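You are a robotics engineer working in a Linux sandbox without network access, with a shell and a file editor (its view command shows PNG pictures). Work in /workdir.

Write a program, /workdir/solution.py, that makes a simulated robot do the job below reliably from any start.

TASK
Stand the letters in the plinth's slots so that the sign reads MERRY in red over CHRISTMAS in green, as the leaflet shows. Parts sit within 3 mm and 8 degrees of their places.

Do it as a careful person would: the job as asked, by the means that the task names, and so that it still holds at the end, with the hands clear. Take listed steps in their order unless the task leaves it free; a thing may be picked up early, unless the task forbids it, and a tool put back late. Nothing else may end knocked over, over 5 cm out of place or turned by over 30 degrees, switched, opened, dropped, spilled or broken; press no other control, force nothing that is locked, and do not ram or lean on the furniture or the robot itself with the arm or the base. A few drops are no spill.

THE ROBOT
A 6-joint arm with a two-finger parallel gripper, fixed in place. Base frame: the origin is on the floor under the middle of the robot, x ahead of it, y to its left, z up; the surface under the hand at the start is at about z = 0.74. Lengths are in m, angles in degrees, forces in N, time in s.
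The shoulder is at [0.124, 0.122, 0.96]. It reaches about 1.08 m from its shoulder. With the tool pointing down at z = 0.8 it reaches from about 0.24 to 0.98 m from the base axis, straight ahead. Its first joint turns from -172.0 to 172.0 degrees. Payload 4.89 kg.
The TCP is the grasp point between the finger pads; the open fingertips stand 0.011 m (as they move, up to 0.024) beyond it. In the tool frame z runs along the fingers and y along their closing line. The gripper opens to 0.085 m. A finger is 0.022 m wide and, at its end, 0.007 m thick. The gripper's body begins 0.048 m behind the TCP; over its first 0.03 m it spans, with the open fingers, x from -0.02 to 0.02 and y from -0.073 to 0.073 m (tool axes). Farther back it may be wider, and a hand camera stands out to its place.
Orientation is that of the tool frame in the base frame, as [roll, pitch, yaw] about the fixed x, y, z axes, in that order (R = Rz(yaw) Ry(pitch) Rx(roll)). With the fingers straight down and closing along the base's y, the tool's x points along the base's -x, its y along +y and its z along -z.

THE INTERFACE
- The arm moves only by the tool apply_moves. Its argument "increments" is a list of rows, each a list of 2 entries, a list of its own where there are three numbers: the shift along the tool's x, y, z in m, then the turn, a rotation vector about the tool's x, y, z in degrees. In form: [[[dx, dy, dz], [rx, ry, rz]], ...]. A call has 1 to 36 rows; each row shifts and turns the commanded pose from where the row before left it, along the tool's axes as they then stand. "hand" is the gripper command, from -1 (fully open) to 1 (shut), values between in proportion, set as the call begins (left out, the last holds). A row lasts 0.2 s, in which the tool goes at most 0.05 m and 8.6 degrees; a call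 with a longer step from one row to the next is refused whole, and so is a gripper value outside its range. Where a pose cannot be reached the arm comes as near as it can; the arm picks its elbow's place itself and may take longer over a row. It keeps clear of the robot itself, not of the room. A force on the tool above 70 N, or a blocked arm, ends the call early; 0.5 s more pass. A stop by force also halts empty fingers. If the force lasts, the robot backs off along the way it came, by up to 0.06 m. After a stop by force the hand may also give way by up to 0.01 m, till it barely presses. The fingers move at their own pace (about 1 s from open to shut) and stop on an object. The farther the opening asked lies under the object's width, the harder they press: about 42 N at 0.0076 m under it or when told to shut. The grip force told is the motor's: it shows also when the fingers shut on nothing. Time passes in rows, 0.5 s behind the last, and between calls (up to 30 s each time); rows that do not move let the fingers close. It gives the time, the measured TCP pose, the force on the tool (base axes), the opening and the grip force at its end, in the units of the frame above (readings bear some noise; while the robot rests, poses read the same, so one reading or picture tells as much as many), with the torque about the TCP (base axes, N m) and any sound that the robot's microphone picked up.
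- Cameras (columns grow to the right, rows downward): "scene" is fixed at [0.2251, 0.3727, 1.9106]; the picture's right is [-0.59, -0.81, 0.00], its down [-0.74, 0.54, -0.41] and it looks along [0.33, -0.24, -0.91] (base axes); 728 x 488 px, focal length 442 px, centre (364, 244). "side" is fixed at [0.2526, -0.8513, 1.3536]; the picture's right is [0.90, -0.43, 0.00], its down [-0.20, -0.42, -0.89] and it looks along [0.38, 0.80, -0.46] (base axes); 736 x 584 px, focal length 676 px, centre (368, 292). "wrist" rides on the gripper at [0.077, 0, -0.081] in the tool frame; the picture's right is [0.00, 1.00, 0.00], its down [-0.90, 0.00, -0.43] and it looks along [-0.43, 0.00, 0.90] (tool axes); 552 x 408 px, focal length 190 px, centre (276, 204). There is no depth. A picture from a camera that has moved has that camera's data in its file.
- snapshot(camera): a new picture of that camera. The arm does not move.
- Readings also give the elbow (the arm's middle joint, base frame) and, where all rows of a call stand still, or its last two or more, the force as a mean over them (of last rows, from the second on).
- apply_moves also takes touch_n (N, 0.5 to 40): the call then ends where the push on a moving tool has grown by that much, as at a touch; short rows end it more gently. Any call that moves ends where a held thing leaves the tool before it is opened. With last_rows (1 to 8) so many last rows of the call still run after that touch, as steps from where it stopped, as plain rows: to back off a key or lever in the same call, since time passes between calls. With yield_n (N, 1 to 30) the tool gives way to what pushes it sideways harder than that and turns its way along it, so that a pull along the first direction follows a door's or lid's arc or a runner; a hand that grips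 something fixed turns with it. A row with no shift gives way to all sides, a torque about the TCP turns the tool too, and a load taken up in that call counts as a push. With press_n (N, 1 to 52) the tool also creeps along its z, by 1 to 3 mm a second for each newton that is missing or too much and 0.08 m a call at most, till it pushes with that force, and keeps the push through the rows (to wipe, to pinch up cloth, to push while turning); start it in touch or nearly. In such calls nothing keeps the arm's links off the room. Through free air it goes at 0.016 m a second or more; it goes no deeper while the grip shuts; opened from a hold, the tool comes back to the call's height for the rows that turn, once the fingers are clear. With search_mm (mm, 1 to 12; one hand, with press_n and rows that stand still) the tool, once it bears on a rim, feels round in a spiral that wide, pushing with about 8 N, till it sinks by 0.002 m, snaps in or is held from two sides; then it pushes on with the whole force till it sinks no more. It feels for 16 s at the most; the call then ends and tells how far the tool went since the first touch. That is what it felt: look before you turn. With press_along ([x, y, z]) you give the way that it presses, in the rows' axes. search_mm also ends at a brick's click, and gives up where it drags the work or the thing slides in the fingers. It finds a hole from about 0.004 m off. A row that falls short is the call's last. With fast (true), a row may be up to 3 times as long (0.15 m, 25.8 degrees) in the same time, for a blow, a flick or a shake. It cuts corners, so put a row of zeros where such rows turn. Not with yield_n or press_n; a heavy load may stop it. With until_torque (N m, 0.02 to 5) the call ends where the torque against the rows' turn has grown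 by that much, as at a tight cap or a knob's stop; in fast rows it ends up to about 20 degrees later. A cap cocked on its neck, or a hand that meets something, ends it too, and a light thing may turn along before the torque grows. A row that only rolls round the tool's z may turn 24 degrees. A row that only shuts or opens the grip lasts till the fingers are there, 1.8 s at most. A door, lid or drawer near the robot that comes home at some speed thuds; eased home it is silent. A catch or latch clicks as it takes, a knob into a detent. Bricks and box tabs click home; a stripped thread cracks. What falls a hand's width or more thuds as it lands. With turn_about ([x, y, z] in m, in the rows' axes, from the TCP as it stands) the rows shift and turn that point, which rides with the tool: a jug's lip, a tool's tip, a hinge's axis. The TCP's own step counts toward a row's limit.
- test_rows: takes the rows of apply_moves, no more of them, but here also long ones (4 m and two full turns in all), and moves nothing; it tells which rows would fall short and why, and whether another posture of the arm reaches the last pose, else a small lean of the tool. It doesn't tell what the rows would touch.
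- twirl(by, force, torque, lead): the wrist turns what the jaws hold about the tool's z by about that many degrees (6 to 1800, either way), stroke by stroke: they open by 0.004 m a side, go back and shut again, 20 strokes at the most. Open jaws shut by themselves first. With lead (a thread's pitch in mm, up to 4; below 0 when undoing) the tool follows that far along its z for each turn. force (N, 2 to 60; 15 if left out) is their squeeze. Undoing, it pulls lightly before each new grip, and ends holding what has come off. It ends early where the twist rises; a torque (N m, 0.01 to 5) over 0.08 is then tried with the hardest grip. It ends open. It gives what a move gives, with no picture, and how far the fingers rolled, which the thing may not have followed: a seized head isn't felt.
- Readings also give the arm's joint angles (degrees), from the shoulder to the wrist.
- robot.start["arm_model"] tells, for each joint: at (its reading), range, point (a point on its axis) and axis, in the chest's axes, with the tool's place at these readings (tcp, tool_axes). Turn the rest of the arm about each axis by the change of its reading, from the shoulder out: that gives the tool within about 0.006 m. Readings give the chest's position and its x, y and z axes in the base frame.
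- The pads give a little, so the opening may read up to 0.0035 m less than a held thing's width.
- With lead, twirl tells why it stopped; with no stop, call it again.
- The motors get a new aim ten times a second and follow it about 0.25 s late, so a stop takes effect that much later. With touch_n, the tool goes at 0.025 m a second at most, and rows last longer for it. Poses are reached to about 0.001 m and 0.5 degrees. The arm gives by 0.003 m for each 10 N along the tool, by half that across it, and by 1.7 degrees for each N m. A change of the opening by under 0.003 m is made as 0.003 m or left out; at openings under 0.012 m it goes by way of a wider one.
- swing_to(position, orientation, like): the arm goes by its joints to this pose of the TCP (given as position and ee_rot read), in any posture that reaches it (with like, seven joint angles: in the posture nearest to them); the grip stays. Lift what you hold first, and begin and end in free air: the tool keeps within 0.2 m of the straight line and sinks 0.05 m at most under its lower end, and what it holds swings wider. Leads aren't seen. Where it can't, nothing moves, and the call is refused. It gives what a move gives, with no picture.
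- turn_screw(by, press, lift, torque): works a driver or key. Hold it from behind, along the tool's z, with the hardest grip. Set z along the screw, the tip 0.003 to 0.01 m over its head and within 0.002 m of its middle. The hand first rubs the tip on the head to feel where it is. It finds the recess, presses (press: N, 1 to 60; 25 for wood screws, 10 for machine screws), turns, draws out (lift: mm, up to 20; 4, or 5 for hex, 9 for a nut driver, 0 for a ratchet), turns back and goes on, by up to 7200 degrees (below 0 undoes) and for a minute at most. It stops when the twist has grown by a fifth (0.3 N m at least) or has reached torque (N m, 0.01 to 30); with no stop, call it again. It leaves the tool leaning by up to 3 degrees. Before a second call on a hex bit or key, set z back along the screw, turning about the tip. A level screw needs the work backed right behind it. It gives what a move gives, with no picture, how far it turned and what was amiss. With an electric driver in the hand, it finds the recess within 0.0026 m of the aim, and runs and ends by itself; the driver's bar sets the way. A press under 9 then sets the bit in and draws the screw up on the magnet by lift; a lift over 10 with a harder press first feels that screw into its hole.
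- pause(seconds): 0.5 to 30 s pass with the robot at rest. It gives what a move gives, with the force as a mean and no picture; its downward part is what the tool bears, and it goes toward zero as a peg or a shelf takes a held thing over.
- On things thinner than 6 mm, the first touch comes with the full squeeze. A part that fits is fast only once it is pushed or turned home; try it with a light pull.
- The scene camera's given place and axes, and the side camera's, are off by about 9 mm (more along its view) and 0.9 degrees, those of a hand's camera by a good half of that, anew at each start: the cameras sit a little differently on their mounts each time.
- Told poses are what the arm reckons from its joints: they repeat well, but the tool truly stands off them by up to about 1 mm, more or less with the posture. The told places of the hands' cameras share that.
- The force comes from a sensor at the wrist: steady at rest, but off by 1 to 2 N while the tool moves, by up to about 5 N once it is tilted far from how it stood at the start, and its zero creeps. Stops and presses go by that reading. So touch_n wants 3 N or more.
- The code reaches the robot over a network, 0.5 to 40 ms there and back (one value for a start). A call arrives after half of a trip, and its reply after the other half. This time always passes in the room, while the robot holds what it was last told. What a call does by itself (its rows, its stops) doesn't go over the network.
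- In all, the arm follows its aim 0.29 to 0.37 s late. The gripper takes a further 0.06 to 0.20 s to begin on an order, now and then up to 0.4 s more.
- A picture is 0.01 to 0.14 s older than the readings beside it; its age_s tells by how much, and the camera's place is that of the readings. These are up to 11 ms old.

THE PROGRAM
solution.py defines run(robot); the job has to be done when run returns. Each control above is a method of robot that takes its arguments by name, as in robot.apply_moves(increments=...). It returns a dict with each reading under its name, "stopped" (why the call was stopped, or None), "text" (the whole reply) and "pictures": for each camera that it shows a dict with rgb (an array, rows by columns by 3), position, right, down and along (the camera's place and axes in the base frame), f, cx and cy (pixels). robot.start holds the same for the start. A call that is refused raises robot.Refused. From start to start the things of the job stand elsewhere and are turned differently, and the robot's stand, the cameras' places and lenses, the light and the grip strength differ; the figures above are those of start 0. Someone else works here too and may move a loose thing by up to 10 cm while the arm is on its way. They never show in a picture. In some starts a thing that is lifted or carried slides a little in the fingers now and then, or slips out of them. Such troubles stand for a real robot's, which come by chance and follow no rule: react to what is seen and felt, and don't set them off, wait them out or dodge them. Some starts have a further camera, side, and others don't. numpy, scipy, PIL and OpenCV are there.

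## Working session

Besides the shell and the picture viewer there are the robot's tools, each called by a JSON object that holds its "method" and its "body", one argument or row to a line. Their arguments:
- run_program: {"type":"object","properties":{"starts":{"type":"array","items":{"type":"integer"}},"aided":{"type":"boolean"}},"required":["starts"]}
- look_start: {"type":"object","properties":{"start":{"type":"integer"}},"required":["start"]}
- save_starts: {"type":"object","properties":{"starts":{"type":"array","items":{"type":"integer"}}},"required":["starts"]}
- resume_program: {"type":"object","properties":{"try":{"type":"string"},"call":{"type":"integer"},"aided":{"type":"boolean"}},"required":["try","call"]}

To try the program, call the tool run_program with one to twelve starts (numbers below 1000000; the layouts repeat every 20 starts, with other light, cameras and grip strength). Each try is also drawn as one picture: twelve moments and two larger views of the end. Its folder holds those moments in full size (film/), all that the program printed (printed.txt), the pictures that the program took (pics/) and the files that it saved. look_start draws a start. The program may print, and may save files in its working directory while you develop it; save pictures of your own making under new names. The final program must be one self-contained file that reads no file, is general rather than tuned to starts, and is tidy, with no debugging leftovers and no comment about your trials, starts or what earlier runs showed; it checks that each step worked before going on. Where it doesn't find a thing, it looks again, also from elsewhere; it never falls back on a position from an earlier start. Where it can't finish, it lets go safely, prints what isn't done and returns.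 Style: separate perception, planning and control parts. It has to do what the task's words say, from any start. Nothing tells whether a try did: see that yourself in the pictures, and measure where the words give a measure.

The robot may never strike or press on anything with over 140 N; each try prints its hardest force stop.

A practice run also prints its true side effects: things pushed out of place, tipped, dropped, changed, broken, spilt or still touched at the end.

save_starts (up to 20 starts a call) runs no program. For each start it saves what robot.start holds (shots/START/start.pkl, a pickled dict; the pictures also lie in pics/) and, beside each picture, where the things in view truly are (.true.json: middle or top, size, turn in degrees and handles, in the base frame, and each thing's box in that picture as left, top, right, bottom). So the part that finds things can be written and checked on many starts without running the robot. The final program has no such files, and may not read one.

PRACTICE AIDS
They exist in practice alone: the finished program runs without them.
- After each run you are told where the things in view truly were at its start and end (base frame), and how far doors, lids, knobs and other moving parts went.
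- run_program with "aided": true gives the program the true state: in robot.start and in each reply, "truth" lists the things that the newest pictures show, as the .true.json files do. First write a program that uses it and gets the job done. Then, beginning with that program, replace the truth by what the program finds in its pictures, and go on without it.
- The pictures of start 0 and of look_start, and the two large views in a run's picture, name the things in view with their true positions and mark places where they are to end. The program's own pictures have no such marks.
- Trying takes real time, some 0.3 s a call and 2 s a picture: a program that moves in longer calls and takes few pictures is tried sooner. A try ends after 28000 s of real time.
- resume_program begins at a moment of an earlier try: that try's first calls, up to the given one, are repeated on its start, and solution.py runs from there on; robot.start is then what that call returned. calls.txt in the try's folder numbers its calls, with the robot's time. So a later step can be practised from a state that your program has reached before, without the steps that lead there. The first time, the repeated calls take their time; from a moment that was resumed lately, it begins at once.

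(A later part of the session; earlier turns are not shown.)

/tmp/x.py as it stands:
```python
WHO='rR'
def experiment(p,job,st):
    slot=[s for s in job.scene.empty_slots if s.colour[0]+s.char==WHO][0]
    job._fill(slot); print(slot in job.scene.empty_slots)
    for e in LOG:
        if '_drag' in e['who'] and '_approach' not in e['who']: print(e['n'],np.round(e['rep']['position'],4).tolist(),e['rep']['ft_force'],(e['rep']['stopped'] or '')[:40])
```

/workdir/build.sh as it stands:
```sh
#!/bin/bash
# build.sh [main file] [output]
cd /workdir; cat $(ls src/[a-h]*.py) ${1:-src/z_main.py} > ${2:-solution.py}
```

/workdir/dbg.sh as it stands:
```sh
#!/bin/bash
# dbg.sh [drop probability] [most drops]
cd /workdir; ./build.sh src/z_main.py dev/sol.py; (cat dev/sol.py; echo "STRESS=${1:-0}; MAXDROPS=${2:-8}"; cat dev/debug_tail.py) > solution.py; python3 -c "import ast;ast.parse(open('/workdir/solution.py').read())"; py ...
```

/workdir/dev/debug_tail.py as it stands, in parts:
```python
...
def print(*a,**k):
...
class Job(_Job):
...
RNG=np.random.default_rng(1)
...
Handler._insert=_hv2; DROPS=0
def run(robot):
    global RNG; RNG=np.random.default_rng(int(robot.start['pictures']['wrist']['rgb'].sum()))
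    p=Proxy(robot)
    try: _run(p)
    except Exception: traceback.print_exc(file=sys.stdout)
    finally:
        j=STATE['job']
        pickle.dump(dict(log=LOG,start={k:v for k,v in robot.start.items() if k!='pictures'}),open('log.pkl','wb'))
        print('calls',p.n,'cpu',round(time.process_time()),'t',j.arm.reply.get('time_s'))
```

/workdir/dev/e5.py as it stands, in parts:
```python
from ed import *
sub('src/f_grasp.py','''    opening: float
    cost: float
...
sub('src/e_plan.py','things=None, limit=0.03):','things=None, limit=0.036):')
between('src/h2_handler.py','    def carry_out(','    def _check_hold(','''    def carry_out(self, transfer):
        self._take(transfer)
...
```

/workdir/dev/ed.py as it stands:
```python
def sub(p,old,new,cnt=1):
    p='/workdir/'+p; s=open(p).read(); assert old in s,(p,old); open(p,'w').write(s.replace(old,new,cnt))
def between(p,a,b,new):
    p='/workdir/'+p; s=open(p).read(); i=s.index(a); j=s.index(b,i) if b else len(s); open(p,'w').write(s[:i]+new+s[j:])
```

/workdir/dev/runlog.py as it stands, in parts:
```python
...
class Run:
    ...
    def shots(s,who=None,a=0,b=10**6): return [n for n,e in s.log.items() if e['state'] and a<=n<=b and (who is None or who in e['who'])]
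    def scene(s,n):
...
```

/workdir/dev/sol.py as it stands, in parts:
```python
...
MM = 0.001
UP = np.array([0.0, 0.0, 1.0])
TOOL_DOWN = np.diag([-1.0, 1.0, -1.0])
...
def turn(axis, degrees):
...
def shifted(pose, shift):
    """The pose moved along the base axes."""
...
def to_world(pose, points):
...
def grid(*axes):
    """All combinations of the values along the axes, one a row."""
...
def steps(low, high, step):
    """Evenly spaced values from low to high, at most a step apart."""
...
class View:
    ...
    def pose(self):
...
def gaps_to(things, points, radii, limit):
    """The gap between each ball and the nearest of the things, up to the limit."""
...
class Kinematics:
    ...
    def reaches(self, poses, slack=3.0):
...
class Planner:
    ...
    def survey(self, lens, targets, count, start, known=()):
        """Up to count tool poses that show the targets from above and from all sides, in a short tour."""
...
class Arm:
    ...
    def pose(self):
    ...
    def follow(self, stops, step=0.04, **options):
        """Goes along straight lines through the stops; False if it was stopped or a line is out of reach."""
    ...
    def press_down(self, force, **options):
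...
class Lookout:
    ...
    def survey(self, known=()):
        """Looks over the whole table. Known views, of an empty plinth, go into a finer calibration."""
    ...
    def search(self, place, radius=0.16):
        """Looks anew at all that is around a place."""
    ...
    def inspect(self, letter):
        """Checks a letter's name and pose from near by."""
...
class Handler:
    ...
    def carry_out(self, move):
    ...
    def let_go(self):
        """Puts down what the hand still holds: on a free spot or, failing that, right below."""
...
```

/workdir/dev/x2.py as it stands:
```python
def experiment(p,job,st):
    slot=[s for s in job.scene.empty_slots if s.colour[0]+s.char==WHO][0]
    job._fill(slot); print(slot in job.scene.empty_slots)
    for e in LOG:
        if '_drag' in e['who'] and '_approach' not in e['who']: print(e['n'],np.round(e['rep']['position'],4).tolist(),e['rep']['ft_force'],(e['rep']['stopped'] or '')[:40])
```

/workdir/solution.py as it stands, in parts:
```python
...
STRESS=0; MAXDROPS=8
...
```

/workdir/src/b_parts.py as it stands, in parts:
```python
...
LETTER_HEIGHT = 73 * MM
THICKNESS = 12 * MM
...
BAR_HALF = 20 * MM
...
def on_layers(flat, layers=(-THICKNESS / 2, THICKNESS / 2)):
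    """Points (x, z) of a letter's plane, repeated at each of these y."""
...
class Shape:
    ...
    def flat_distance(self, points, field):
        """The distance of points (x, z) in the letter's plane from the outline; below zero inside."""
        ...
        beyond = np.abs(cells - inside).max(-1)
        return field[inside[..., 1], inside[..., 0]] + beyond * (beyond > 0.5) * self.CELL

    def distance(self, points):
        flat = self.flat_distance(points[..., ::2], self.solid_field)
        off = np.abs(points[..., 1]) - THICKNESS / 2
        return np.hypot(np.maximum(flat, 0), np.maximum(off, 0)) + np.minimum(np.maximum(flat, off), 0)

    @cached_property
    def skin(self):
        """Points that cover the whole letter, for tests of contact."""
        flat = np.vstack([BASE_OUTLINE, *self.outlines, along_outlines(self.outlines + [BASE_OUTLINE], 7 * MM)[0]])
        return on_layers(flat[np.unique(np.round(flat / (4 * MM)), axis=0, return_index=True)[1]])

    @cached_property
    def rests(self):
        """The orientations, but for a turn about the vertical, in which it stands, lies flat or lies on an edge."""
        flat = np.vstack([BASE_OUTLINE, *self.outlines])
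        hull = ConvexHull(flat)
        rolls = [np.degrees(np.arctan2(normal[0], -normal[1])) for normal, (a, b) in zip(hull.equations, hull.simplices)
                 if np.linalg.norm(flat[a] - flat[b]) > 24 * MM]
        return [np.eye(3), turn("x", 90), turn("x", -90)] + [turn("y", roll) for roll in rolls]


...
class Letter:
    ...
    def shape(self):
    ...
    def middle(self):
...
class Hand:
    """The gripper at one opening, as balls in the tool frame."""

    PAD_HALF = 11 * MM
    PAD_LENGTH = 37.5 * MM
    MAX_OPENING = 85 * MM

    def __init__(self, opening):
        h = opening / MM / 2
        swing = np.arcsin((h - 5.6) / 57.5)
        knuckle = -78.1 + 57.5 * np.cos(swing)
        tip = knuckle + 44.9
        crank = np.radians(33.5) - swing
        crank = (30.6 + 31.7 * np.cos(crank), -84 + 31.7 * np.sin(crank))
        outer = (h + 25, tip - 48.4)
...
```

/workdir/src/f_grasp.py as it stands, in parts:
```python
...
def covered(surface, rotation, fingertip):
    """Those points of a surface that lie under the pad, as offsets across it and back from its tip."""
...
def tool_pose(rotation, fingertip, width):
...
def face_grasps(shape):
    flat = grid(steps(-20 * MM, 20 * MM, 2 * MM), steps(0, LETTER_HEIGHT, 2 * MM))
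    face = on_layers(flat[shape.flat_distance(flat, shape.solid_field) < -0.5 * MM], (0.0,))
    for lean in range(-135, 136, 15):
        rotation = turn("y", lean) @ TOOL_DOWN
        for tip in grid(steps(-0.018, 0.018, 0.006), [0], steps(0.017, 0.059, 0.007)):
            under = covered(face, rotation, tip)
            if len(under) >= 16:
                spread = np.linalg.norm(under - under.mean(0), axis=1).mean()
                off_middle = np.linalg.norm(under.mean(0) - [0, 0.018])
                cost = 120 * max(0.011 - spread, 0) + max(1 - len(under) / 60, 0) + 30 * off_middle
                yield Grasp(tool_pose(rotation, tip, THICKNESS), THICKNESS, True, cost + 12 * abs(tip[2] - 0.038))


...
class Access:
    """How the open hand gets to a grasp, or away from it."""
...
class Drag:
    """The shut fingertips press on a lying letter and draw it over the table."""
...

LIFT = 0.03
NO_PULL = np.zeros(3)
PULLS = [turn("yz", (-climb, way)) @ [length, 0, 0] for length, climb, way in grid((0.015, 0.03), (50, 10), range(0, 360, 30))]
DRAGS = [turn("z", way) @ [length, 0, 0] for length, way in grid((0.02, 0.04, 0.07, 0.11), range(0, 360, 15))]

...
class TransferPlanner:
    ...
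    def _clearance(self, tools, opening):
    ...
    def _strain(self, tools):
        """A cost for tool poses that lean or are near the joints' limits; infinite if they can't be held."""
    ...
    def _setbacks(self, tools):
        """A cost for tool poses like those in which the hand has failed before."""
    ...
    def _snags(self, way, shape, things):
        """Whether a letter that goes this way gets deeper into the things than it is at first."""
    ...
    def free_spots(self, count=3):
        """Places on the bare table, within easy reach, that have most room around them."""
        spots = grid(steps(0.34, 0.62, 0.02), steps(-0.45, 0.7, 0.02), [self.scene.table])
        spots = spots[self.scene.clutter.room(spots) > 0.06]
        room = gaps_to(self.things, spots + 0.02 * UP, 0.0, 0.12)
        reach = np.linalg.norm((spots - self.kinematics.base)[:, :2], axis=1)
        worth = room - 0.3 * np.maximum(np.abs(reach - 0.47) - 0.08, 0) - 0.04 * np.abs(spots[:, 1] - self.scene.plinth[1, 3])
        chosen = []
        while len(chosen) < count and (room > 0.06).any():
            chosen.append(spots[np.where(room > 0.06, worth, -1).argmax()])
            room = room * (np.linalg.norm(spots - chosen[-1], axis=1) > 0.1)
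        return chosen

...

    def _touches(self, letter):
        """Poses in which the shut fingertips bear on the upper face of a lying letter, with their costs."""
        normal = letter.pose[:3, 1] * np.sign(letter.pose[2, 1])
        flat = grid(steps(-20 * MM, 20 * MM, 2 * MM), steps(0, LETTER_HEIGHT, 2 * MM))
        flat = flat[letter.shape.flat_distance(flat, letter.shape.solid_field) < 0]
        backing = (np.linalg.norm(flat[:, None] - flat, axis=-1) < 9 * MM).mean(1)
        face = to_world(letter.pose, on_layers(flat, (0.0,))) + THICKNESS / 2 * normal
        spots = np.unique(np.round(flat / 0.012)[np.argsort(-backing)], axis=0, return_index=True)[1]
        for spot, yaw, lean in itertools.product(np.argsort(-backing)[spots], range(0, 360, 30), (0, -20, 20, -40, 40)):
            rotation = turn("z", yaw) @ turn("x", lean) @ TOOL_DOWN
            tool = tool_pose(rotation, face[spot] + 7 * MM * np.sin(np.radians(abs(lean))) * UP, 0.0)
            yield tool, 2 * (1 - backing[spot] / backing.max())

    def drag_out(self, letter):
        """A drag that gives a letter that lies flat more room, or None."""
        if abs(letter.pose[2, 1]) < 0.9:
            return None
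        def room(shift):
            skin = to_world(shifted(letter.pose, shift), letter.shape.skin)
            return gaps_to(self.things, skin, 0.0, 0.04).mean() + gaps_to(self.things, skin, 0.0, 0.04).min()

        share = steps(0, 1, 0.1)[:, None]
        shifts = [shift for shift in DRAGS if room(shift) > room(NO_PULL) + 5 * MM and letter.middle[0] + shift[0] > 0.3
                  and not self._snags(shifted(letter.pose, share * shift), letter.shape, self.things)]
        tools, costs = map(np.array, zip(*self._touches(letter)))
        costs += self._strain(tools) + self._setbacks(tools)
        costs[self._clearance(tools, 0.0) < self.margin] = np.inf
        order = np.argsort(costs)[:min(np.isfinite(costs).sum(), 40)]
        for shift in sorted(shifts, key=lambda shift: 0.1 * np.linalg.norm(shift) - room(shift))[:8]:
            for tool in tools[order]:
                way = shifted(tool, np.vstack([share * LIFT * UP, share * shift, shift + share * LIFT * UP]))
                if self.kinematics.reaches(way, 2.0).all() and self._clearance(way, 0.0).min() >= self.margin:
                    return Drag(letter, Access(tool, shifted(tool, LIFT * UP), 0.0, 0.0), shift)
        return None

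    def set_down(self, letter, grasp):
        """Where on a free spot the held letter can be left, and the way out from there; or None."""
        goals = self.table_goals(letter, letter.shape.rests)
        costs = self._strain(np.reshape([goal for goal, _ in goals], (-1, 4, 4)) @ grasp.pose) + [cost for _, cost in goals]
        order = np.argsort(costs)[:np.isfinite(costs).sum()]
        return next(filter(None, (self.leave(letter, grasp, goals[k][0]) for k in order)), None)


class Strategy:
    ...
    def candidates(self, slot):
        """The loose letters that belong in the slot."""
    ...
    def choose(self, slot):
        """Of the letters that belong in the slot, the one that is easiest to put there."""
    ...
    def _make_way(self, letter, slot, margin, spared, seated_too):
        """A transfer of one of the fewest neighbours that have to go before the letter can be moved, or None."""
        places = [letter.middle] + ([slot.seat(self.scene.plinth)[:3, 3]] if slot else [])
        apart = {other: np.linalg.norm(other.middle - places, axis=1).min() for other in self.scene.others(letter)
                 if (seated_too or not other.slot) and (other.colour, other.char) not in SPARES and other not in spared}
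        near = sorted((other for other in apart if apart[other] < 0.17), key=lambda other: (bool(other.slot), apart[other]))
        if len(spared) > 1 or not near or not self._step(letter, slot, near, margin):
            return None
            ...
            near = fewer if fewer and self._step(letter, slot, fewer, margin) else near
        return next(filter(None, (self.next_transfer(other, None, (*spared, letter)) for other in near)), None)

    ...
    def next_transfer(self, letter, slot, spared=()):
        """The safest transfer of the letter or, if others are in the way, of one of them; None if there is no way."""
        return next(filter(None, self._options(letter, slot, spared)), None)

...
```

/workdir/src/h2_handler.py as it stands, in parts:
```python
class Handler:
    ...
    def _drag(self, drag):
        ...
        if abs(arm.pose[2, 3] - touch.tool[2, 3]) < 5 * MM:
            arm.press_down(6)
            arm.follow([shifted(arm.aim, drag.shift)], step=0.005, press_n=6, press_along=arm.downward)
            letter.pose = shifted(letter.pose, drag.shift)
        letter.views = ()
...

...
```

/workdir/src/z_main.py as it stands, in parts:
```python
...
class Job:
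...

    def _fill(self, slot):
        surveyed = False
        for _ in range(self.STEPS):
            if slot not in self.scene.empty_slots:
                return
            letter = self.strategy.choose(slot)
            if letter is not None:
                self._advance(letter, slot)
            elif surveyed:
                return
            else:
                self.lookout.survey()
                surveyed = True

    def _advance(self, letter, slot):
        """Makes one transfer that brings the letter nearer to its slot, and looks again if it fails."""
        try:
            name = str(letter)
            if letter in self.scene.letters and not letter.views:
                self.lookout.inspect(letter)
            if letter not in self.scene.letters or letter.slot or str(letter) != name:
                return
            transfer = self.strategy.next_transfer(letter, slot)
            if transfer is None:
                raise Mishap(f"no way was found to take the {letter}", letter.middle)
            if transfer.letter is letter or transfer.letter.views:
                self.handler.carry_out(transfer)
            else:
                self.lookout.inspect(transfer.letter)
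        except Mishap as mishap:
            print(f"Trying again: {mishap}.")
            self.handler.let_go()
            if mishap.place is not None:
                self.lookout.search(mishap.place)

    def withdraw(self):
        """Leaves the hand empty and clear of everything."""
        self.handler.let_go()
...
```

{"method": "resume_program", "body": {
  "try": "013_start21",
  "call": 485,
  "aided": true
}}

```text
start 21: the program ran to its end; ended at 1054 s after 46 calls; force stops 0; side effects: none; picture: runs/016_start21/film.png
truly, at the start (base frame, m): red letter m middle [0.73, 0.317, 0.776], turned 53.0 degrees; red letter e middle [0.584, -0.134, 0.782], turned -90.0 degrees; red letter r middle [0.461, -0.053, 0.776], turned -33.0 degrees; red letter r middle [0.87, -0.262, 0.776], turned -97.0 degrees; red letter y middle [0.585, -0.081, 0.776], turned -174.0 degrees; green letter c middle [0.785, 0.617, 0.776], turned -165.0 degrees; green letter h middle [0.585, 0.63, 0.751], turned -5.0 degrees; green letter r middle [0.819, -0.108, 0.776], turned -92.0 degrees; green letter i middle [0.466, -0.2, 0.776], turned -101.0 degrees; green letter s middle [0.438, 0.512, 0.776], turned -158.0 degrees; green letter t middle [0.794, 0.436, 0.776], turned -142.0 degrees; green letter m middle [0.481, 0.16, 0.776], turned 123.0 degrees; green letter a middle [0.864, -0.116, 0.776], turned -38.0 degrees; green letter s middle [0.464, 0.274, 0.776], turned 106.0 degrees; green letter n middle [0.524, 0.454, 0.782], turned -90.0 degrees
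truly, at the end (base frame, m): red letter m middle [0.674, 0.252, 0.844], turned 90.0 degrees; red letter e middle [0.674, 0.206, 0.844], turned -90.0 degrees; red letter r middle [0.674, 0.114, 0.844], turned -90.0 degrees; red letter r middle [0.674, 0.16, 0.844], turned -90.0 degrees; red letter y middle [0.674, 0.068, 0.844], turned -90.0 degrees; green letter c middle [0.598, 0.344, 0.788], turned -91.0 degrees; green letter h middle [0.598, 0.298, 0.788], turned -90.0 degrees; green letter r middle [0.598, 0.252, 0.788], turned -90.0 degrees; green letter i middle [0.598, 0.206, 0.788], turned -91.0 degrees; green letter s middle [0.438, 0.512, 0.776], turned -158.0 degrees; green letter t middle [0.794, 0.436, 0.776], turned -142.0 degrees; green letter m middle [0.481, 0.16, 0.776], turned 123.0 degrees; green letter a middle [0.864, -0.116, 0.776], turned -38.0 degrees; green letter s middle [0.464, 0.274, 0.776], turned 106.0 degrees; stepped sign plinth middle [0.634, 0.16, 0.781], turned -90.0 degrees; green letter n middle [0.524, 0.454, 0.782], turned -90.0 degrees
5 drag green I [-40.   0.]; 14 gI>t E8/30; 32 gI F0; False
8 [0.5463, 0.0095, 0.7763] [0.2, 0.0, 0.7] stopped in row 20: the force on the tool
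9 [0.5066, 0.0097, 0.7758] [2.6, -0.9, 4.8] 
10 [0.506, 0.0097, 0.804] [0.6, -0.4, -0.6] 
calls 46 cpu 4 t 1054.0
```

```bash
cd /workdir/dev && export OMP_NUM_THREADS=1 OPENBLAS_NUM_THREADS=1; cat > e.py <<'EOF'
from ed import *
sub('src/h2_handler.py','''            arm.follow([shifted(arm.aim, drag.shift)], step=0.005, press_n=5, press_along=arm.downward)
''','''            arm.press_down(6)
            arm.follow([shifted(arm.aim, drag.shift)], step=0.005, press_n=6, press_along=arm.downward)
''')
EOF
python3 e.py; cd ..; ./dbg.sh; cd dev; (echo "WHO='rR'"; cat x2.py) > /tmp/x.py; python3 -c "
from runlog import *
R=Run('013_start25'); print(R.shots('inspect',290,420)[:8],R.shots(None,296,340))
for n in (298,310): print([ (l[0][0]+l[1],l[3]) for l in R.log[n]['state']['letters'] if l[1]=='R' or l[3] is not None], R.log[n]['state']['held'] is None)
"
```

```text
[291, 293, 295, 310, 312, 329, 331, 348] [298, 310, 312, 315, 321, 323, 329, 331, 334, 340]
[('gR', None), ('rM', 0), ('rE', 1), ('rR', 2), ('rR', None)] True
[('gR', None), ('rM', 0), ('rE', 1), ('rR', None), ('rR', None)] True
```

```bash
cd /workdir/dev && export OMP_NUM_THREADS=1 OPENBLAS_NUM_THREADS=1; python3 mkresume.py 013_start25 295 /tmp/x.py
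```

```text
(no output)
```

{"method": "resume_program", "body": {
  "try": "013_start25",
  "call": 295,
  "aided": true
}}

```text
start 25: the program ran to its end; ended at 659 s after 50 calls; force stops 0; side effects: none; picture: runs/017_start25/film.png
truly, at the start (base frame, m): red letter m middle [0.518, 0.691, 0.776], turned -23.0 degrees; red letter e middle [0.48, -0.11, 0.776], turned 15.0 degrees; red letter r middle [0.531, 0.161, 0.776], turned -108.0 degrees; red letter r middle [0.952, -0.071, 0.776], turned 160.0 degrees; red letter y middle [0.853, -0.038, 0.776], turned 38.0 degrees; green letter c middle [0.824, 0.75, 0.776], turned 41.0 degrees; green letter h middle [0.49, 0.418, 0.776], turned -143.0 degrees; green letter r middle [0.78, 0.078, 0.776], turned 52.0 degrees; green letter i middle [0.577, -0.108, 0.782], turned -88.0 degrees; green letter s middle [0.548, 0.382, 0.776], turned -120.0 degrees; green letter t middle [0.488, 0.286, 0.776], turned 78.0 degrees; green letter m middle [0.781, 0.433, 0.776], turned -120.0 degrees; green letter a middle [0.896, -0.142, 0.776], turned -81.0 degrees; green letter s middle [0.883, 0.523, 0.776], turned 37.0 degrees
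truly, at the end (base frame, m): red letter m middle [0.724, 0.352, 0.844], turned -90.0 degrees; red letter e middle [0.724, 0.306, 0.844], turned -90.0 degrees; red letter r middle [0.724, 0.214, 0.844], turned -90.0 degrees; red letter r middle [0.791, 0.241, 0.746], turned -7.0 degrees; red letter y middle [0.853, -0.038, 0.776], turned 38.0 degrees; green letter c middle [0.824, 0.75, 0.776], turned 41.0 degrees; green letter h middle [0.49, 0.418, 0.776], turned -143.0 degrees; green letter r middle [0.78, 0.078, 0.776], turned 52.0 degrees; green letter i middle [0.577, -0.108, 0.782], turned -88.0 degrees; green letter s middle [0.548, 0.382, 0.776], turned -120.0 degrees; green letter t middle [0.461, 0.241, 0.746], turned 151.0 degrees; green letter m middle [0.781, 0.433, 0.776], turned -120.0 degrees; green letter a middle [0.896, -0.142, 0.776], turned -81.0 degrees; green letter s middle [0.883, 0.523, 0.776], turned 37.0 degrees; stepped sign plinth middle [0.684, 0.26, 0.781], turned -90.0 degrees; leaflet middle [0.924, 0.26, 0.873], turned -90.0 degrees
5 drag red R [-17.  10.]; 19 rR>t F0; 36 rR F0; False
8 [0.8021, 0.2065, 0.7769] [0.1, 0.2, -0.4] stopped in row 21: the force on the tool
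9 [0.8022, 0.2065, 0.7767] [-2.2, -0.5, 5.7] 
10 [0.7869, 0.2155, 0.7767] [2.6, -1.6, 5.7] 
11 [0.7853, 0.2171, 0.8031] [-0.1, -0.1, -1.3] 
calls 50 cpu 7 t 658.9
```

```bash
cd /workdir/dev && export OMP_NUM_THREADS=1 OPENBLAS_NUM_THREADS=1; cat > e.py <<'EOF'
from ed import *
F='src/f_grasp.py'
between(F,"    def _touches(self, letter):","    def set_down(self, letter, grasp):",'''    def _touches(self, letter):
        """The best poses in which the shut fingertips bear on the upper face of a lying letter."""
        flat = letter.shape.face[:, ::2]
        backing = (np.linalg.norm(flat[:, None] - flat, axis=-1) < 9 * MM).sum(1)
        face = to_world(letter.pose, letter.shape.face + [0, np.copysign(THICKNESS / 2, letter.pose[2, 1]), 0])
        order = np.argsort(-backing)
        spots = order[np.unique(np.round(flat[order] / 0.012), axis=0, return_index=True)[1]]
        tools, costs = [], []
        for spot, yaw, lean in itertools.product(spots, range(0, 360, 30), (0, -20, 20, -40, 40)):
            tip = face[spot] + Hand.PAD_THICKNESS * np.sin(np.radians(abs(lean))) * UP
            tools.append(tool_pose(turn("xz", (lean, yaw)) @ TOOL_DOWN, tip, 0.0))
            costs.append(2 * (1 - backing[spot] / backing.max()))
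        tools = np.array(tools)
        costs += self._strain(tools) + self._setbacks(tools)
        costs[self._clearance(tools, 0.0) < self.margin] = np.inf
        return tools[np.argsort(costs)[:min(np.isfinite(costs).sum(), 60)]]

    def _room(self, letter, shift):
        """How much room the letter, and a hand over it, would have after this shift."""
        gaps = gaps_to(self.things, to_world(letter.pose, letter.shape.skin) + shift, 0.0, 0.03)
        return gaps.mean() + gaps.min() + gaps_to(self.things, letter.middle + shift + 0.05 * UP, 0.0, 0.09)

    def drag_out(self, letter):
        """A drag that gives a letter that lies flat more room, or None."""
        if abs(letter.pose[2, 1]) < 0.9:
            return None
        share, least = steps(0, 1, 0.05)[:, None], self._room(letter, NO_PULL) + 5 * MM
        worth = {k: self._room(letter, shift) - 0.08 * np.linalg.norm(shift) for k, shift in enumerate(DRAGS)
                 if letter.middle[0] + shift[0] > NEAREST_X
                 and not self._snags(shifted(letter.pose, share * shift), letter.shape, self.things)}
        shifts = [DRAGS[k] for k in sorted(worth, key=worth.get, reverse=True) if worth[k] > least]
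        for shift, tool in itertools.product(shifts[:8], self._touches(letter)):
            way = shifted(tool, np.vstack([share[::4] * LIFT * UP, share * shift, shift + share[::4] * LIFT * UP]))
            if self.kinematics.reaches(way, 2.0).all() and self._clearance(way, 0.0).min() >= self.margin:
                return Drag(letter, Access(tool, shifted(tool, LIFT * UP), 0.0, 0.0), shift)
        return None

''')
sub(F,"grid((0.02, 0.04, 0.07, 0.11), range(0, 360, 15))]","grid((0.02, 0.04, 0.08, 0.14, 0.22), range(0, 360, 10))]")
sub(F,"LIFT = 0.03\n","LIFT = 0.03\nNEAREST_X = 0.34  # to the robot at which a letter is left\n")
sub(F,"steps(0.34, 0.62, 0.02)","steps(NEAREST_X, 0.62, 0.02)")
sub(F,'''    flat = grid(steps(-20 * MM, 20 * MM, 2 * MM), steps(0, LETTER_HEIGHT, 2 * MM))
    face = on_layers(flat[shape.flat_distance(flat, shape.solid_field) < -0.5 * MM], (0.0,))
''','')
sub(F,"under = covered(face, rotation, tip)","under = covered(shape.face, rotation, tip)")
B='src/b_parts.py'
sub(B,'''    @cached_property
    def skin(self):''','''    @cached_property
    def face(self):
        """Points that fill the letter's middle plane."""
        flat = grid(steps(-BAR_HALF, BAR_HALF, 2 * MM), steps(0, LETTER_HEIGHT, 2 * MM))
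        return on_layers(flat[self.flat_distance(flat, self.solid_field) < -0.5 * MM], (0.0,))

    @cached_property
    def skin(self):''')
sub(B,"    PAD_LENGTH = 37.5 * MM\n","    PAD_LENGTH = 37.5 * MM\n    PAD_THICKNESS = 7 * MM\n")
EOF
python3 e.py; cd ..; ./dbg.sh; cd dev;  for a in "013_start28 406 gC" "013_start25 295 rR" "013_start21 485 gI"; do python3 t21.py $a 2>/dev/null| tr '\n' '|'; echo; done; python3 mkresume.py 013_start25 295 /tmp/x.py
```

```text
[0.5368 0.2227 0.7474] 89.99999842715704|None 0|None 0|None 0|drag green C [ -70. -121.    0.] lean 0 at [  2. -30.  10.] 1|None 1|None 1|None 1|drag green C [ -70. -121.    0.] lean 0 at [  2. -30.  10.] 2|None 2|None 2|None 2|None 2|
[0.8043 0.236  0.747 ] 90.00050161404654|None 0|None 0|None 0|drag red R [-17.  10.   0.] lean 0 at [ -0. -30.  10.] 1|None 1|None 1|None 1|drag red R [-17.  10.   0.] lean nan at [ -0. -30.  10.] 2|red R>table F12 lean 0 pull [0. 0. 0.] cost 0.0 tilt 0 2|None 3|None 3|None 3|
[ 0.5557 -0.0217  0.7464] 91.61520992425261|None 0|None 0|None 0|drag green I [-69.  40.   0.] lean 0 at [  0. -30.   9.] 1|None 1|None 1|None 1|drag green I [-69.  40.   0.] lean 0 at [  0. -30.   9.] 1|None 1|None 2|None 2|None 2|
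```

```bash
cd /workdir/dev && export OMP_NUM_THREADS=1 OPENBLAS_NUM_THREADS=1; cat > e.py <<'EOF'
from ed import *
Z='src/z_main.py'
between(Z,"    def _fill(self, slot):","    def withdraw(self):",'''    def _fill(self, slot):
        """Works on the slot until it is filled, or until looking again doesn't show a way either."""
        letter, dead_ends = None, 0
        for _ in range(self.STEPS):
            if slot not in self.scene.empty_slots or dead_ends > 1:
                return
            if letter not in self.strategy.candidates(slot):
                letter = self.strategy.choose(slot)
            if letter is None and not dead_ends:
                self.lookout.survey()
            dead_ends += letter is None or not self._advance(letter, slot)

    def _advance(self, letter, slot):
        """Tries one move that brings the letter nearer to its slot, and looks again if it fails; False if there is none."""
        try:
            name = str(letter)
            if letter in self.scene.letters and not letter.views:
                self.lookout.inspect(letter)
            if letter not in self.scene.letters or letter.slot or str(letter) != name:
                return True
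            move = self.strategy.next_move(letter, slot)
            if move is None:
                self.lookout.search(letter.middle)
                return False
            if move.letter is letter or move.letter.views:
                self.handler.carry_out(move)
            else:
                self.lookout.inspect(move.letter)
        except Mishap as mishap:
            print(f"Trying again: {mishap}.")
            self.handler.let_go()
            if mishap.place is not None:
                self.lookout.search(mishap.place)
        return True

''')
F='src/f_grasp.py'
sub(F,"next_transfer","next_move",9)
sub(F,'"""The safest transfer of the letter or,','"""The safest move of the letter or,')
sub(F,'"""A transfer of one of the fewest','"""A move of one of the fewest')
sub('dev/debug_tail.py',"def run(robot):",'''_adv=Job._advance; MOVES=0
def _adv2(s,letter,slot):
    global MOVES
    if STRESS and MOVES<2 and not letter.views and not letter.staged and letter.pose[2,3]<s.scene.table+0.002 and RNG.random()<0.2:
        MOVES+=1; d=turn('z',RNG.uniform(0,360))@[RNG.uniform(0.01,0.1),0,0]; letter.pose=shifted(letter.pose,d); print(f'MOVED{np.linalg.norm(d)/MM:.0f}',end=' ')
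    r=_adv(s,letter,slot)
    if not r: print('NOWAY',letter,end='; ')
    return r
Job._advance=_adv2
def run(robot):''')
EOF
python3 e.py; grep -l next_transfer *.py | xargs sed -i 's/next_transfer/next_move/g'; cd ..; ./dbg.sh 0.5 8; cd dev; head -30 t8.py; (timeout 550 python3 t8.py 0 1 2 3 4 5 6 7 8 9 > /tmp/a.txt 2>&1 &  timeout 550 python3 t8.py 10 11 12 13 14 15 16 17 18 19 > /tmp/b.txt 2>&1; wait); cut -c1-220 /tmp/a.txt /tmp/b.txt | head -50
```

```text
from t5 import *
def dry(sc,kin,verbose=True):
    P=Planner(kin,sc); St=Strategy(P); out=[]; pose=make_pose((0.55,0.1,0.95),TOOL_DOWN); ok=True
    def do(tr):
        nonlocal pose,ok
        L=tr.letter; note=''
        if P.route(pose,tr.take.outside,tr.take.opening) is None: note+=' NOROUTE1'
        sc.letters.remove(L); held=to_world(inverse(tr.grasp.pose),L.shape.skin)
        if P.route(shifted(tr.take.tool,LIFT*UP),shifted(tr.leave.tool,LIFT*UP),tr.grasp.width,held) is None: note+=' NOROUTE2'
        sc.letters.append(L); L.pose=tr.goal; L.slot=tr.slot; L.staged=True; pose=tr.leave.outside
        ok&=not note
        if not tr.slot or note or tr.take.cost>1.5 or tr.leave.cost>1.7: out.append(f"{L}: {'slot' if tr.slot else 'table t%.0f'%L.tilt} {descr(tr)}{note}")
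    for L in St.would_be_shut_in():
        out.append(f'early {L}'); tr=St.next_move(L,None)
        if tr: do(tr)
    for slot in SLOTS:
        for k in range(6):
            L=St.choose(slot); tr=St.next_move(L,slot)
            if tr is None: out.append(f'{L} NONE'); ok=False; break
            do(tr)
            if tr.slot: break
        else: out.append('LOOP'); ok=False
    return ok,out
if __name__=='__main__':
  for s in map(int,sys.argv[1:]):
    sc=pickle.load(open(f'cache/scene{s}.pkl','rb')); t=time.time(); sc.failed_grasps=[]
    for l in sc.letters: l.staged=False; l.failures=0
    ok,out=dry(sc,Kinematics(load(s))); print(s,ok,f'{time.time()-t:.0f}s',' | '.join(out),flush=True)
0 True 16s green I: table t0 E8 lean 45/45 c1.4,0.0,0.0 | green I: slot F lean 0/0 c0.3,0.0,1.8 | green M: table t0 E38 lean 22/60 c1.0,0.0,0.0
1 True 14s green H: table t0 E32 lean 25/60 c1.0,0.0,0.0 | green I: slot F lean 0/0 c0.3,0.0,1.8
2 True 12s 
3 True 20s green I: slot F lean 0/0 c0.3,0.0,1.8 | green A: table t0 E40 lean 15/15 c1.3,0.0,0.0
4 True 12s red R: table t0 F lean 33/60 c2.2,1.1,0.0
5 True 11s green I: slot F lean 0/0 c0.3,0.0,1.8 | green S: table t0 F lean 30/30 c2.3,1.3,0.0
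6 True 15s green R: table t0 F lean 19/75 c0.3,0.0,0.0 | green I: slot F lean 0/0 c0.3,0.0,1.8
7 True 18s green I: slot F lean 0/0 c0.3,0.0,1.8
8 True 12s green I: slot F lean 0/0 c0.3,0.0,1.8
9 True 16s green I: slot F lean 0/0 c0.3,0.0,1.8
10 True 17s green I: slot F lean 0/0 c0.3,0.0,1.8 | green S: slot F lean 15/15 c0.6,1.9,0.0
11 True 11s green I: slot F lean 0/0 c0.3,0.0,1.8
12 True 15s green I: table t90 E73 lean 0/0 c2.0,1.5,0.0 | green I: table t0 E8 lean 45/45 c1.4,0.0,0.0 | green I: slot F lean 0/0 c0.3,0.0,1.8
13 True 14s red E: table t96 F lean 5/6 c0.7,1.7,0.0 | green I: slot F lean 0/0 c0.3,0.0,1.8 | green S: table t0 F lean 17/15 c1.4,1.1,0.0
14 True 15s green I: slot F lean 0/0 c0.3,0.0,1.8
15 True 13s green I: slot F lean 0/0 c0.3,0.0,1.8
16 True 11s red R: table t0 E40 lean 45/45 c1.5,0.0,0.0
17 True 16s green R: table t0 E31 lean 15/15 c1.0,0.0,0.0 | green I: slot F lean 0/0 c0.3,0.0,1.8 | green S: slot F lean 30/30 c0.1,0.0,1.8
18 True 13s green H: table t0 E32 lean 30/30 c1.0,0.8,0.0 | green I: slot F lean 0/0 c0.3,0.0,1.8 | green A: table t90 E73 lean 0/0 c2.0,0.0,0.0 | green A: table t0 E40 lean 45/45 c1.5,0.0,0.0
19 True 14s red E: table t0 F lean 35/60 c2.2,0.9,0.0 | green I: slot F lean 0/0 c0.3,0.0,1.8 | green T: table t0 E40 lean 15/15 c1.5,0.0,0.0 | green A: table t107 F lean 1/2 c0.1,0.0,0.0 | green S: table t0 F lean 0/0 c
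```

```bash
cd /workdir && ./build.sh && python3 -c "import ast;ast.parse(open('solution.py').read())" && grep -c "truth\|pickle" solution.py; wc -l solution.py
```

```text
0
2455 solution.py
```

{"method": "run_program", "body": {
  "starts": [40,41,42,43,44,45]
}}

```text
start 40: the program ran to its end; ended at 953 s after 447 calls; force stops 0; side effects: none; picture: runs/018_start40/film.png
truly, at the start (base frame, m): red letter m middle [0.812, 0.367, 0.776], turned 91.0 degrees; red letter e middle [0.584, -0.234, 0.782], turned -90.0 degrees; red letter r middle [0.457, -0.261, 0.776], turned 95.0 degrees; red letter r middle [0.838, -0.375, 0.776], turned -144.0 degrees; red letter y middle [0.644, -0.306, 0.782], turned -90.0 degrees; green letter c middle [0.495, 0.193, 0.776], turned -157.0 degrees; green letter h middle [0.361, 0.217, 0.776], turned -91.0 degrees; green letter r middle [0.845, -0.215, 0.776], turned 132.0 degrees; green letter i middle [0.527, -0.136, 0.746], turned 53.0 degrees; green letter s middle [0.506, 0.097, 0.776], turned -20.0 degrees; green letter t middle [0.403, 0.377, 0.776], turned 62.0 degrees; green letter m middle [0.676, 0.524, 0.75], turned 176.0 degrees; green letter a middle [0.79, -0.251, 0.776], turned -31.0 degrees; green letter s middle [0.809, 0.44, 0.776], turned -18.0 degrees; red christmas t-shirt middle [0.625, -0.456, 0.782], its own corners (two of the hem, then the upper outer ends) [[0.618, -0.384, 0.746], [0.636, -0.454, 0.745], [0.524, -0.499, 0.745], [0.705, -0.404, 0.745]], the middle of its top edge [0.61, -0.515, 0.751], 18% lying open; washing tray middle [0.614, -0.452, 0.751], turned 180.0 degrees
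truly, at the end (base frame, m): red letter m middle [0.674, 0.152, 0.844], turned 90.0 degrees; red letter e middle [0.674, 0.106, 0.844], turned -90.0 degrees; red letter r middle [0.674, 0.014, 0.844], turned -90.0 degrees; red letter r middle [0.674, 0.06, 0.844], turned -90.0 degrees; red letter y middle [0.674, -0.032, 0.844], turned 90.0 degrees; green letter c middle [0.598, 0.244, 0.788], turned -90.0 degrees; green letter h middle [0.598, 0.198, 0.788], turned -90.0 degrees; green letter r middle [0.598, 0.152, 0.788], turned -90.0 degrees; green letter i middle [0.598, 0.106, 0.788], turned 90.0 degrees; green letter s middle [0.598, -0.124, 0.788], turned -90.0 degrees; green letter t middle [0.598, 0.014, 0.788], turned -90.0 degrees; green letter m middle [0.598, -0.032, 0.788], turned -90.0 degrees; green letter a middle [0.598, -0.078, 0.788], turned 90.0 degrees; green letter s middle [0.598, 0.06, 0.788], turned -90.0 degrees; stepped sign plinth middle [0.634, 0.06, 0.781], turned -90.0 degrees; green letter n middle [0.524, 0.354, 0.782], turned -90.0 degrees
Trying again: the green M is not where it was.
The sign reads MERRY CHRISTMAS.

start 41: the program ran to its end; ended at 1044 s after 496 calls; force stops 0; side effects: none; picture: runs/018_start41/film.png
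truly, at the start (base frame, m): red letter m middle [0.73, 0.317, 0.776], turned 53.0 degrees; red letter e middle [0.584, -0.134, 0.782], turned -90.0 degrees; red letter r middle [0.461, -0.053, 0.776], turned -33.0 degrees; red letter r middle [0.87, -0.262, 0.776], turned -97.0 degrees; red letter y middle [0.585, -0.081, 0.776], turned -174.0 degrees; green letter c middle [0.785, 0.617, 0.776], turned -165.0 degrees; green letter h middle [0.585, 0.63, 0.751], turned -5.0 degrees; green letter r middle [0.819, -0.108, 0.776], turned -92.0 degrees; green letter i middle [0.466, -0.2, 0.776], turned -101.0 degrees; green letter s middle [0.438, 0.512, 0.776], turned -158.0 degrees; green letter t middle [0.794, 0.436, 0.776], turned -142.0 degrees; green letter m middle [0.481, 0.16, 0.776], turned 123.0 degrees; green letter a middle [0.864, -0.116, 0.776], turned -38.0 degrees; green letter s middle [0.464, 0.274, 0.776], turned 106.0 degrees; green letter n middle [0.524, 0.454, 0.782], turned -90.0 degrees
truly, at the end (base frame, m): red letter m middle [0.674, 0.252, 0.844], turned 90.0 degrees; red letter e middle [0.674, 0.206, 0.844], turned -90.0 degrees; red letter r middle [0.674, 0.114, 0.844], turned -91.0 degrees; red letter r middle [0.674, 0.16, 0.844], turned -90.0 degrees; red letter y middle [0.674, 0.068, 0.844], turned -90.0 degrees; green letter c middle [0.598, 0.344, 0.788], turned -90.0 degrees; green letter h middle [0.598, 0.298, 0.788], turned 90.0 degrees; green letter r middle [0.598, 0.252, 0.788], turned -90.0 degrees; green letter i middle [0.598, 0.206, 0.788], turned -90.0 degrees; green letter s middle [0.598, -0.024, 0.788], turned -90.0 degrees; green letter t middle [0.598, 0.114, 0.788], turned -90.0 degrees; green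 letter m middle [0.598, 0.068, 0.788], turned -90.0 degrees; green letter a middle [0.598, 0.022, 0.788], turned -90.0 degrees; green letter s middle [0.598, 0.16, 0.788], turned -90.0 degrees; stepped sign plinth middle [0.634, 0.16, 0.781], turned -90.0 degrees; red letter o middle [0.704, -0.134, 0.782], turned -90.0 degrees
Trying again: the green M slipped out of the fingers.
Trying again: the green M slipped out of the fingers.
The sign reads MERRY CHRISTMAS.

start 42: the program ran to its end; ended at 1197 s after 561 calls; force stops 0; side effects: none; picture: runs/018_start42/film.png
truly, at the start (base frame, m): red letter m middle [0.543, 0.521, 0.776], turned -108.0 degrees; red letter e middle [0.408, -0.369, 0.776], turned -87.0 degrees; red letter r middle [0.487, -0.06, 0.776], turned 67.0 degrees; red letter r middle [0.772, -0.204, 0.776], turned 179.0 degrees; red letter y middle [0.883, -0.274, 0.776], turned 129.0 degrees; green letter c middle [0.765, 0.473, 0.776], turned 0.0 degrees; green letter h middle [0.769, 0.559, 0.776], turned 103.0 degrees; green letter r middle [0.803, -0.363, 0.776], turned 173.0 degrees; green letter i middle [0.554, -0.185, 0.776], turned 162.0 degrees; green letter s middle [0.483, 0.276, 0.776], turned -153.0 degrees; green letter t middle [0.424, 0.4, 0.776], turned -143.0 degrees; green letter m middle [0.491, 0.144, 0.776], turned -92.0 degrees; green letter a middle [0.753, -0.063, 0.776], turned -58.0 degrees; green letter s middle [0.877, 0.396, 0.776], turned 42.0 degrees; stepped sign plinth middle [0.634, 0.06, 0.781], turned -90.0 degrees; leaflet middle [0.885, 0.062, 0.873], turned -89.0 degrees
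truly, at the end (base frame, m): red letter m middle [0.674, 0.152, 0.844], turned -90.0 degrees; red letter e middle [0.674, 0.106, 0.844], turned -90.0 degrees; red letter r middle [0.674, 0.014, 0.844], turned -90.0 degrees; red letter r middle [0.674, 0.06, 0.844], turned -90.0 degrees; red letter y middle [0.674, -0.032, 0.844], turned -90.0 degrees; green letter c middle [0.598, 0.244, 0.788], turned -90.0 degrees; green letter h middle [0.598, 0.198, 0.788], turned 90.0 degrees; green letter r middle [0.598, 0.152, 0.788], turned -90.0 degrees; green letter i middle [0.598, 0.106, 0.788], turned -90.0 degrees; green letter s middle [0.598, -0.124, 0.788], turned -90.0 degrees; green letter t middle [0.598, 0.014, 0.788], turned -90.0 degrees; green letter m middle [0.598, -0.032, 0.788], turned -90.0 degrees; green letter a middle [0.598, -0.078, 0.788], turned 90.0 degrees; green letter s middle [0.598, 0.06, 0.788], turned -90.0 degrees; stepped sign plinth middle [0.634, 0.06, 0.781], turned -90.0 degrees; green letter n middle [0.529, 0.365, 0.782], turned -89.0 degrees
Trying again: the green C slipped out of the fingers.
Trying again: the green C is not where it was.
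Trying again: the green C is not where it was.
Trying again: the green C is not where it was.
The sign reads MERRY CHRISTMAS.

start 43: the program ran to its end; ended at 820 s after 387 calls; force stops 0; side effects: none; picture: runs/018_start43/film.png
truly, at the start (base frame, m): red letter m middle [0.946, 0.418, 0.776], turned 145.0 degrees; red letter e middle [0.895, -0.135, 0.776], turned -175.0 degrees; red letter r middle [0.626, 0.088, 0.776], turned -66.0 degrees; red letter r middle [0.874, -0.18, 0.776], turned 121.0 degrees; red letter y middle [0.54, -0.221, 0.776], turned 110.0 degrees; green letter c middle [0.573, 0.253, 0.776], turned 165.0 degrees; green letter h middle [0.546, 0.339, 0.776], turned -12.0 degrees; green letter r middle [0.804, -0.206, 0.782], turned -90.0 degrees; green letter i middle [0.532, -0.171, 0.776], turned 4.0 degrees; green letter s middle [0.609, 0.153, 0.776], turned 46.0 degrees; green letter t middle [0.61, 0.369, 0.776], turned -76.0 degrees; green letter m middle [0.555, 0.377, 0.776], turned 164.0 degrees; green letter a middle [0.956, -0.183, 0.776], turned -101.0 degrees; green letter s middle [0.668, 0.604, 0.776], turned -147.0 degrees; green letter n middle [0.624, 0.454, 0.782], turned -90.0 degrees; pale letter holder middle [0.714, 0.49, 0.75], turned -90.0 degrees
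truly, at the end (base frame, m): red letter m middle [0.774, 0.252, 0.844], turned 90.0 degrees; red letter e middle [0.774, 0.206, 0.844], turned -90.0 degrees; red letter r middle [0.774, 0.114, 0.844], turned -90.0 degrees; red letter r middle [0.774, 0.16, 0.844], turned -90.0 degrees; red letter y middle [0.774, 0.068, 0.844], turned -90.0 degrees; green letter c middle [0.698, 0.344, 0.788], turned -90.0 degrees; green letter h middle [0.698, 0.298, 0.788], turned 90.0 degrees; green letter r middle [0.698, 0.252, 0.788], turned -90.0 degrees; green letter i middle [0.698, 0.206, 0.788], turned -91.0 degrees; green letter s middle [0.698, -0.024, 0.788], turned -90.0 degrees; green letter t middle [0.698, 0.114, 0.788], turned -90.0 degrees; green letter m middle [0.698, 0.068, 0.788], turned 90.0 degrees; green letter a middle [0.698, 0.022, 0.788], turned 91.0 degrees; green letter s middle [0.698, 0.16, 0.788], turned -90.0 degrees; stepped sign plinth middle [0.734, 0.16, 0.781], turned -90.0 degrees; red letter o middle [0.804, -0.134, 0.782], turned -90.0 degrees
The sign reads MERRY CHRISTMAS.

start 44: the program ran to its end; ended at 1144 s after 545 calls; force stops 0; side effects: none; picture: runs/018_start44/film.png
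truly, at the start (base frame, m): red letter m middle [0.809, 0.511, 0.776], turned 79.0 degrees; red letter e middle [0.807, -0.064, 0.776], turned -85.0 degrees; red letter r middle [0.474, 0.077, 0.776], turned 78.0 degrees; red letter r middle [0.5, -0.179, 0.759], turned -77.0 degrees; red letter y middle [0.848, -0.029, 0.776], turned -97.0 degrees; green letter c middle [0.4, 0.52, 0.776], turned 34.0 degrees; green letter h middle [0.537, 0.731, 0.776], turned -92.0 degrees; green letter r middle [0.71, -0.136, 0.782], turned -78.0 degrees; green letter i middle [0.729, 0.094, 0.776], turned 76.0 degrees; green letter s middle [0.854, 0.536, 0.776], turned -140.0 degrees; green letter t middle [0.512, 0.256, 0.776], turned 169.0 degrees; green letter m middle [0.522, 0.387, 0.776], turned 101.0 degrees; green letter a middle [0.861, -0.081, 0.776], turned 26.0 degrees; green letter s middle [0.382, 0.425, 0.776], turned 139.0 degrees; stepped sign plinth middle [0.634, 0.21, 0.781], turned -90.0 degrees; leaflet middle [0.886, 0.227, 0.873], turned -89.0 degrees
truly, at the end (base frame, m): red letter m middle [0.674, 0.302, 0.844], turned 90.0 degrees; red letter e middle [0.674, 0.256, 0.844], turned -90.0 degrees; red letter r middle [0.674, 0.21, 0.844], turned -90.0 degrees; red letter r middle [0.674, 0.164, 0.844], turned -90.0 degrees; red letter y middle [0.674, 0.118, 0.844], turned -90.0 degrees; green letter c middle [0.598, 0.394, 0.788], turned -90.0 degrees; green letter h middle [0.598, 0.348, 0.788], turned -90.0 degrees; green letter r middle [0.598, 0.302, 0.788], turned -90.0 degrees; green letter i middle [0.598, 0.256, 0.788], turned -90.0 degrees; green letter s middle [0.598, 0.21, 0.788], turned -90.0 degrees; green letter t middle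 [0.598, 0.164, 0.788], turned -90.0 degrees; green letter m middle [0.598, 0.118, 0.788], turned -90.0 degrees; green letter a middle [0.598, 0.072, 0.788], turned -90.0 degrees; green letter s middle [0.598, 0.026, 0.788], turned -90.0 degrees; stepped sign plinth middle [0.634, 0.21, 0.781], turned -90.0 degrees; red letter o middle [0.695, -0.066, 0.782], turned -78.0 degrees
Trying again: the red R is not as it was seen.
Trying again: the red R is not as it was seen.
Trying again: the red R could not be picked up.
Trying again: the green C slipped out of the fingers.
The sign reads MERRY CHRISTMAS.

start 45: the program ran to its end; ended at 854 s after 390 calls; force stops 0; side effects: none; picture: runs/018_start45/film.png
truly, at the start (base frame, m): red letter m middle [0.518, 0.692, 0.776], turned -23.0 degrees; red letter e middle [0.48, -0.11, 0.776], turned 15.0 degrees; red letter r middle [0.53, 0.162, 0.776], turned -108.0 degrees; red letter r middle [0.952, -0.07, 0.776], turned 160.0 degrees; red letter y middle [0.853, -0.038, 0.776], turned 38.0 degrees; green letter c middle [0.823, 0.751, 0.776], turned 41.0 degrees; green letter h middle [0.489, 0.418, 0.776], turned -143.0 degrees; green letter r middle [0.78, 0.079, 0.776], turned 52.0 degrees; green letter i middle [0.577, -0.108, 0.782], turned -88.0 degrees; green letter s middle [0.547, 0.383, 0.776], turned -120.0 degrees; green letter t middle [0.487, 0.286, 0.776], turned 78.0 degrees; green letter m middle [0.78, 0.433, 0.776], turned -120.0 degrees; green letter a middle [0.896, -0.142, 0.776], turned -80.0 degrees; green letter s middle [0.882, 0.524, 0.776], turned 37.0 degrees; red letter o middle [0.755, -0.029, 0.782], turned -88.0 degrees; dark letter holder middle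 [0.666, -0.068, 0.75], turned -88.0 degrees
truly, at the end (base frame, m): red letter m middle [0.724, 0.352, 0.844], turned 90.0 degrees; red letter e middle [0.724, 0.306, 0.844], turned -90.0 degrees; red letter r middle [0.724, 0.214, 0.844], turned -90.0 degrees; red letter r middle [0.724, 0.26, 0.844], turned -90.0 degrees; red letter y middle [0.724, 0.168, 0.844], turned 90.0 degrees; green letter c middle [0.648, 0.444, 0.788], turned -90.0 degrees; green letter h middle [0.648, 0.398, 0.788], turned -90.0 degrees; green letter r middle [0.648, 0.352, 0.788], turned -90.0 degrees; green letter i middle [0.648, 0.306, 0.788], turned 91.0 degrees; green letter s middle [0.648, 0.26, 0.788], turned -90.0 degrees; green letter t middle [0.648, 0.214, 0.788], turned -90.0 degrees; green letter m middle [0.648, 0.168, 0.788], turned 90.0 degrees; green letter a middle [0.648, 0.122, 0.788], turned 90.0 degrees; green letter s middle [0.648, 0.076, 0.788], turned -90.0 degrees; stepped sign plinth middle [0.684, 0.26, 0.781], turned -90.0 degrees; dark letter holder middle [0.666, -0.068, 0.75], turned -88.0 degrees
The sign reads MERRY CHRISTMAS.
```

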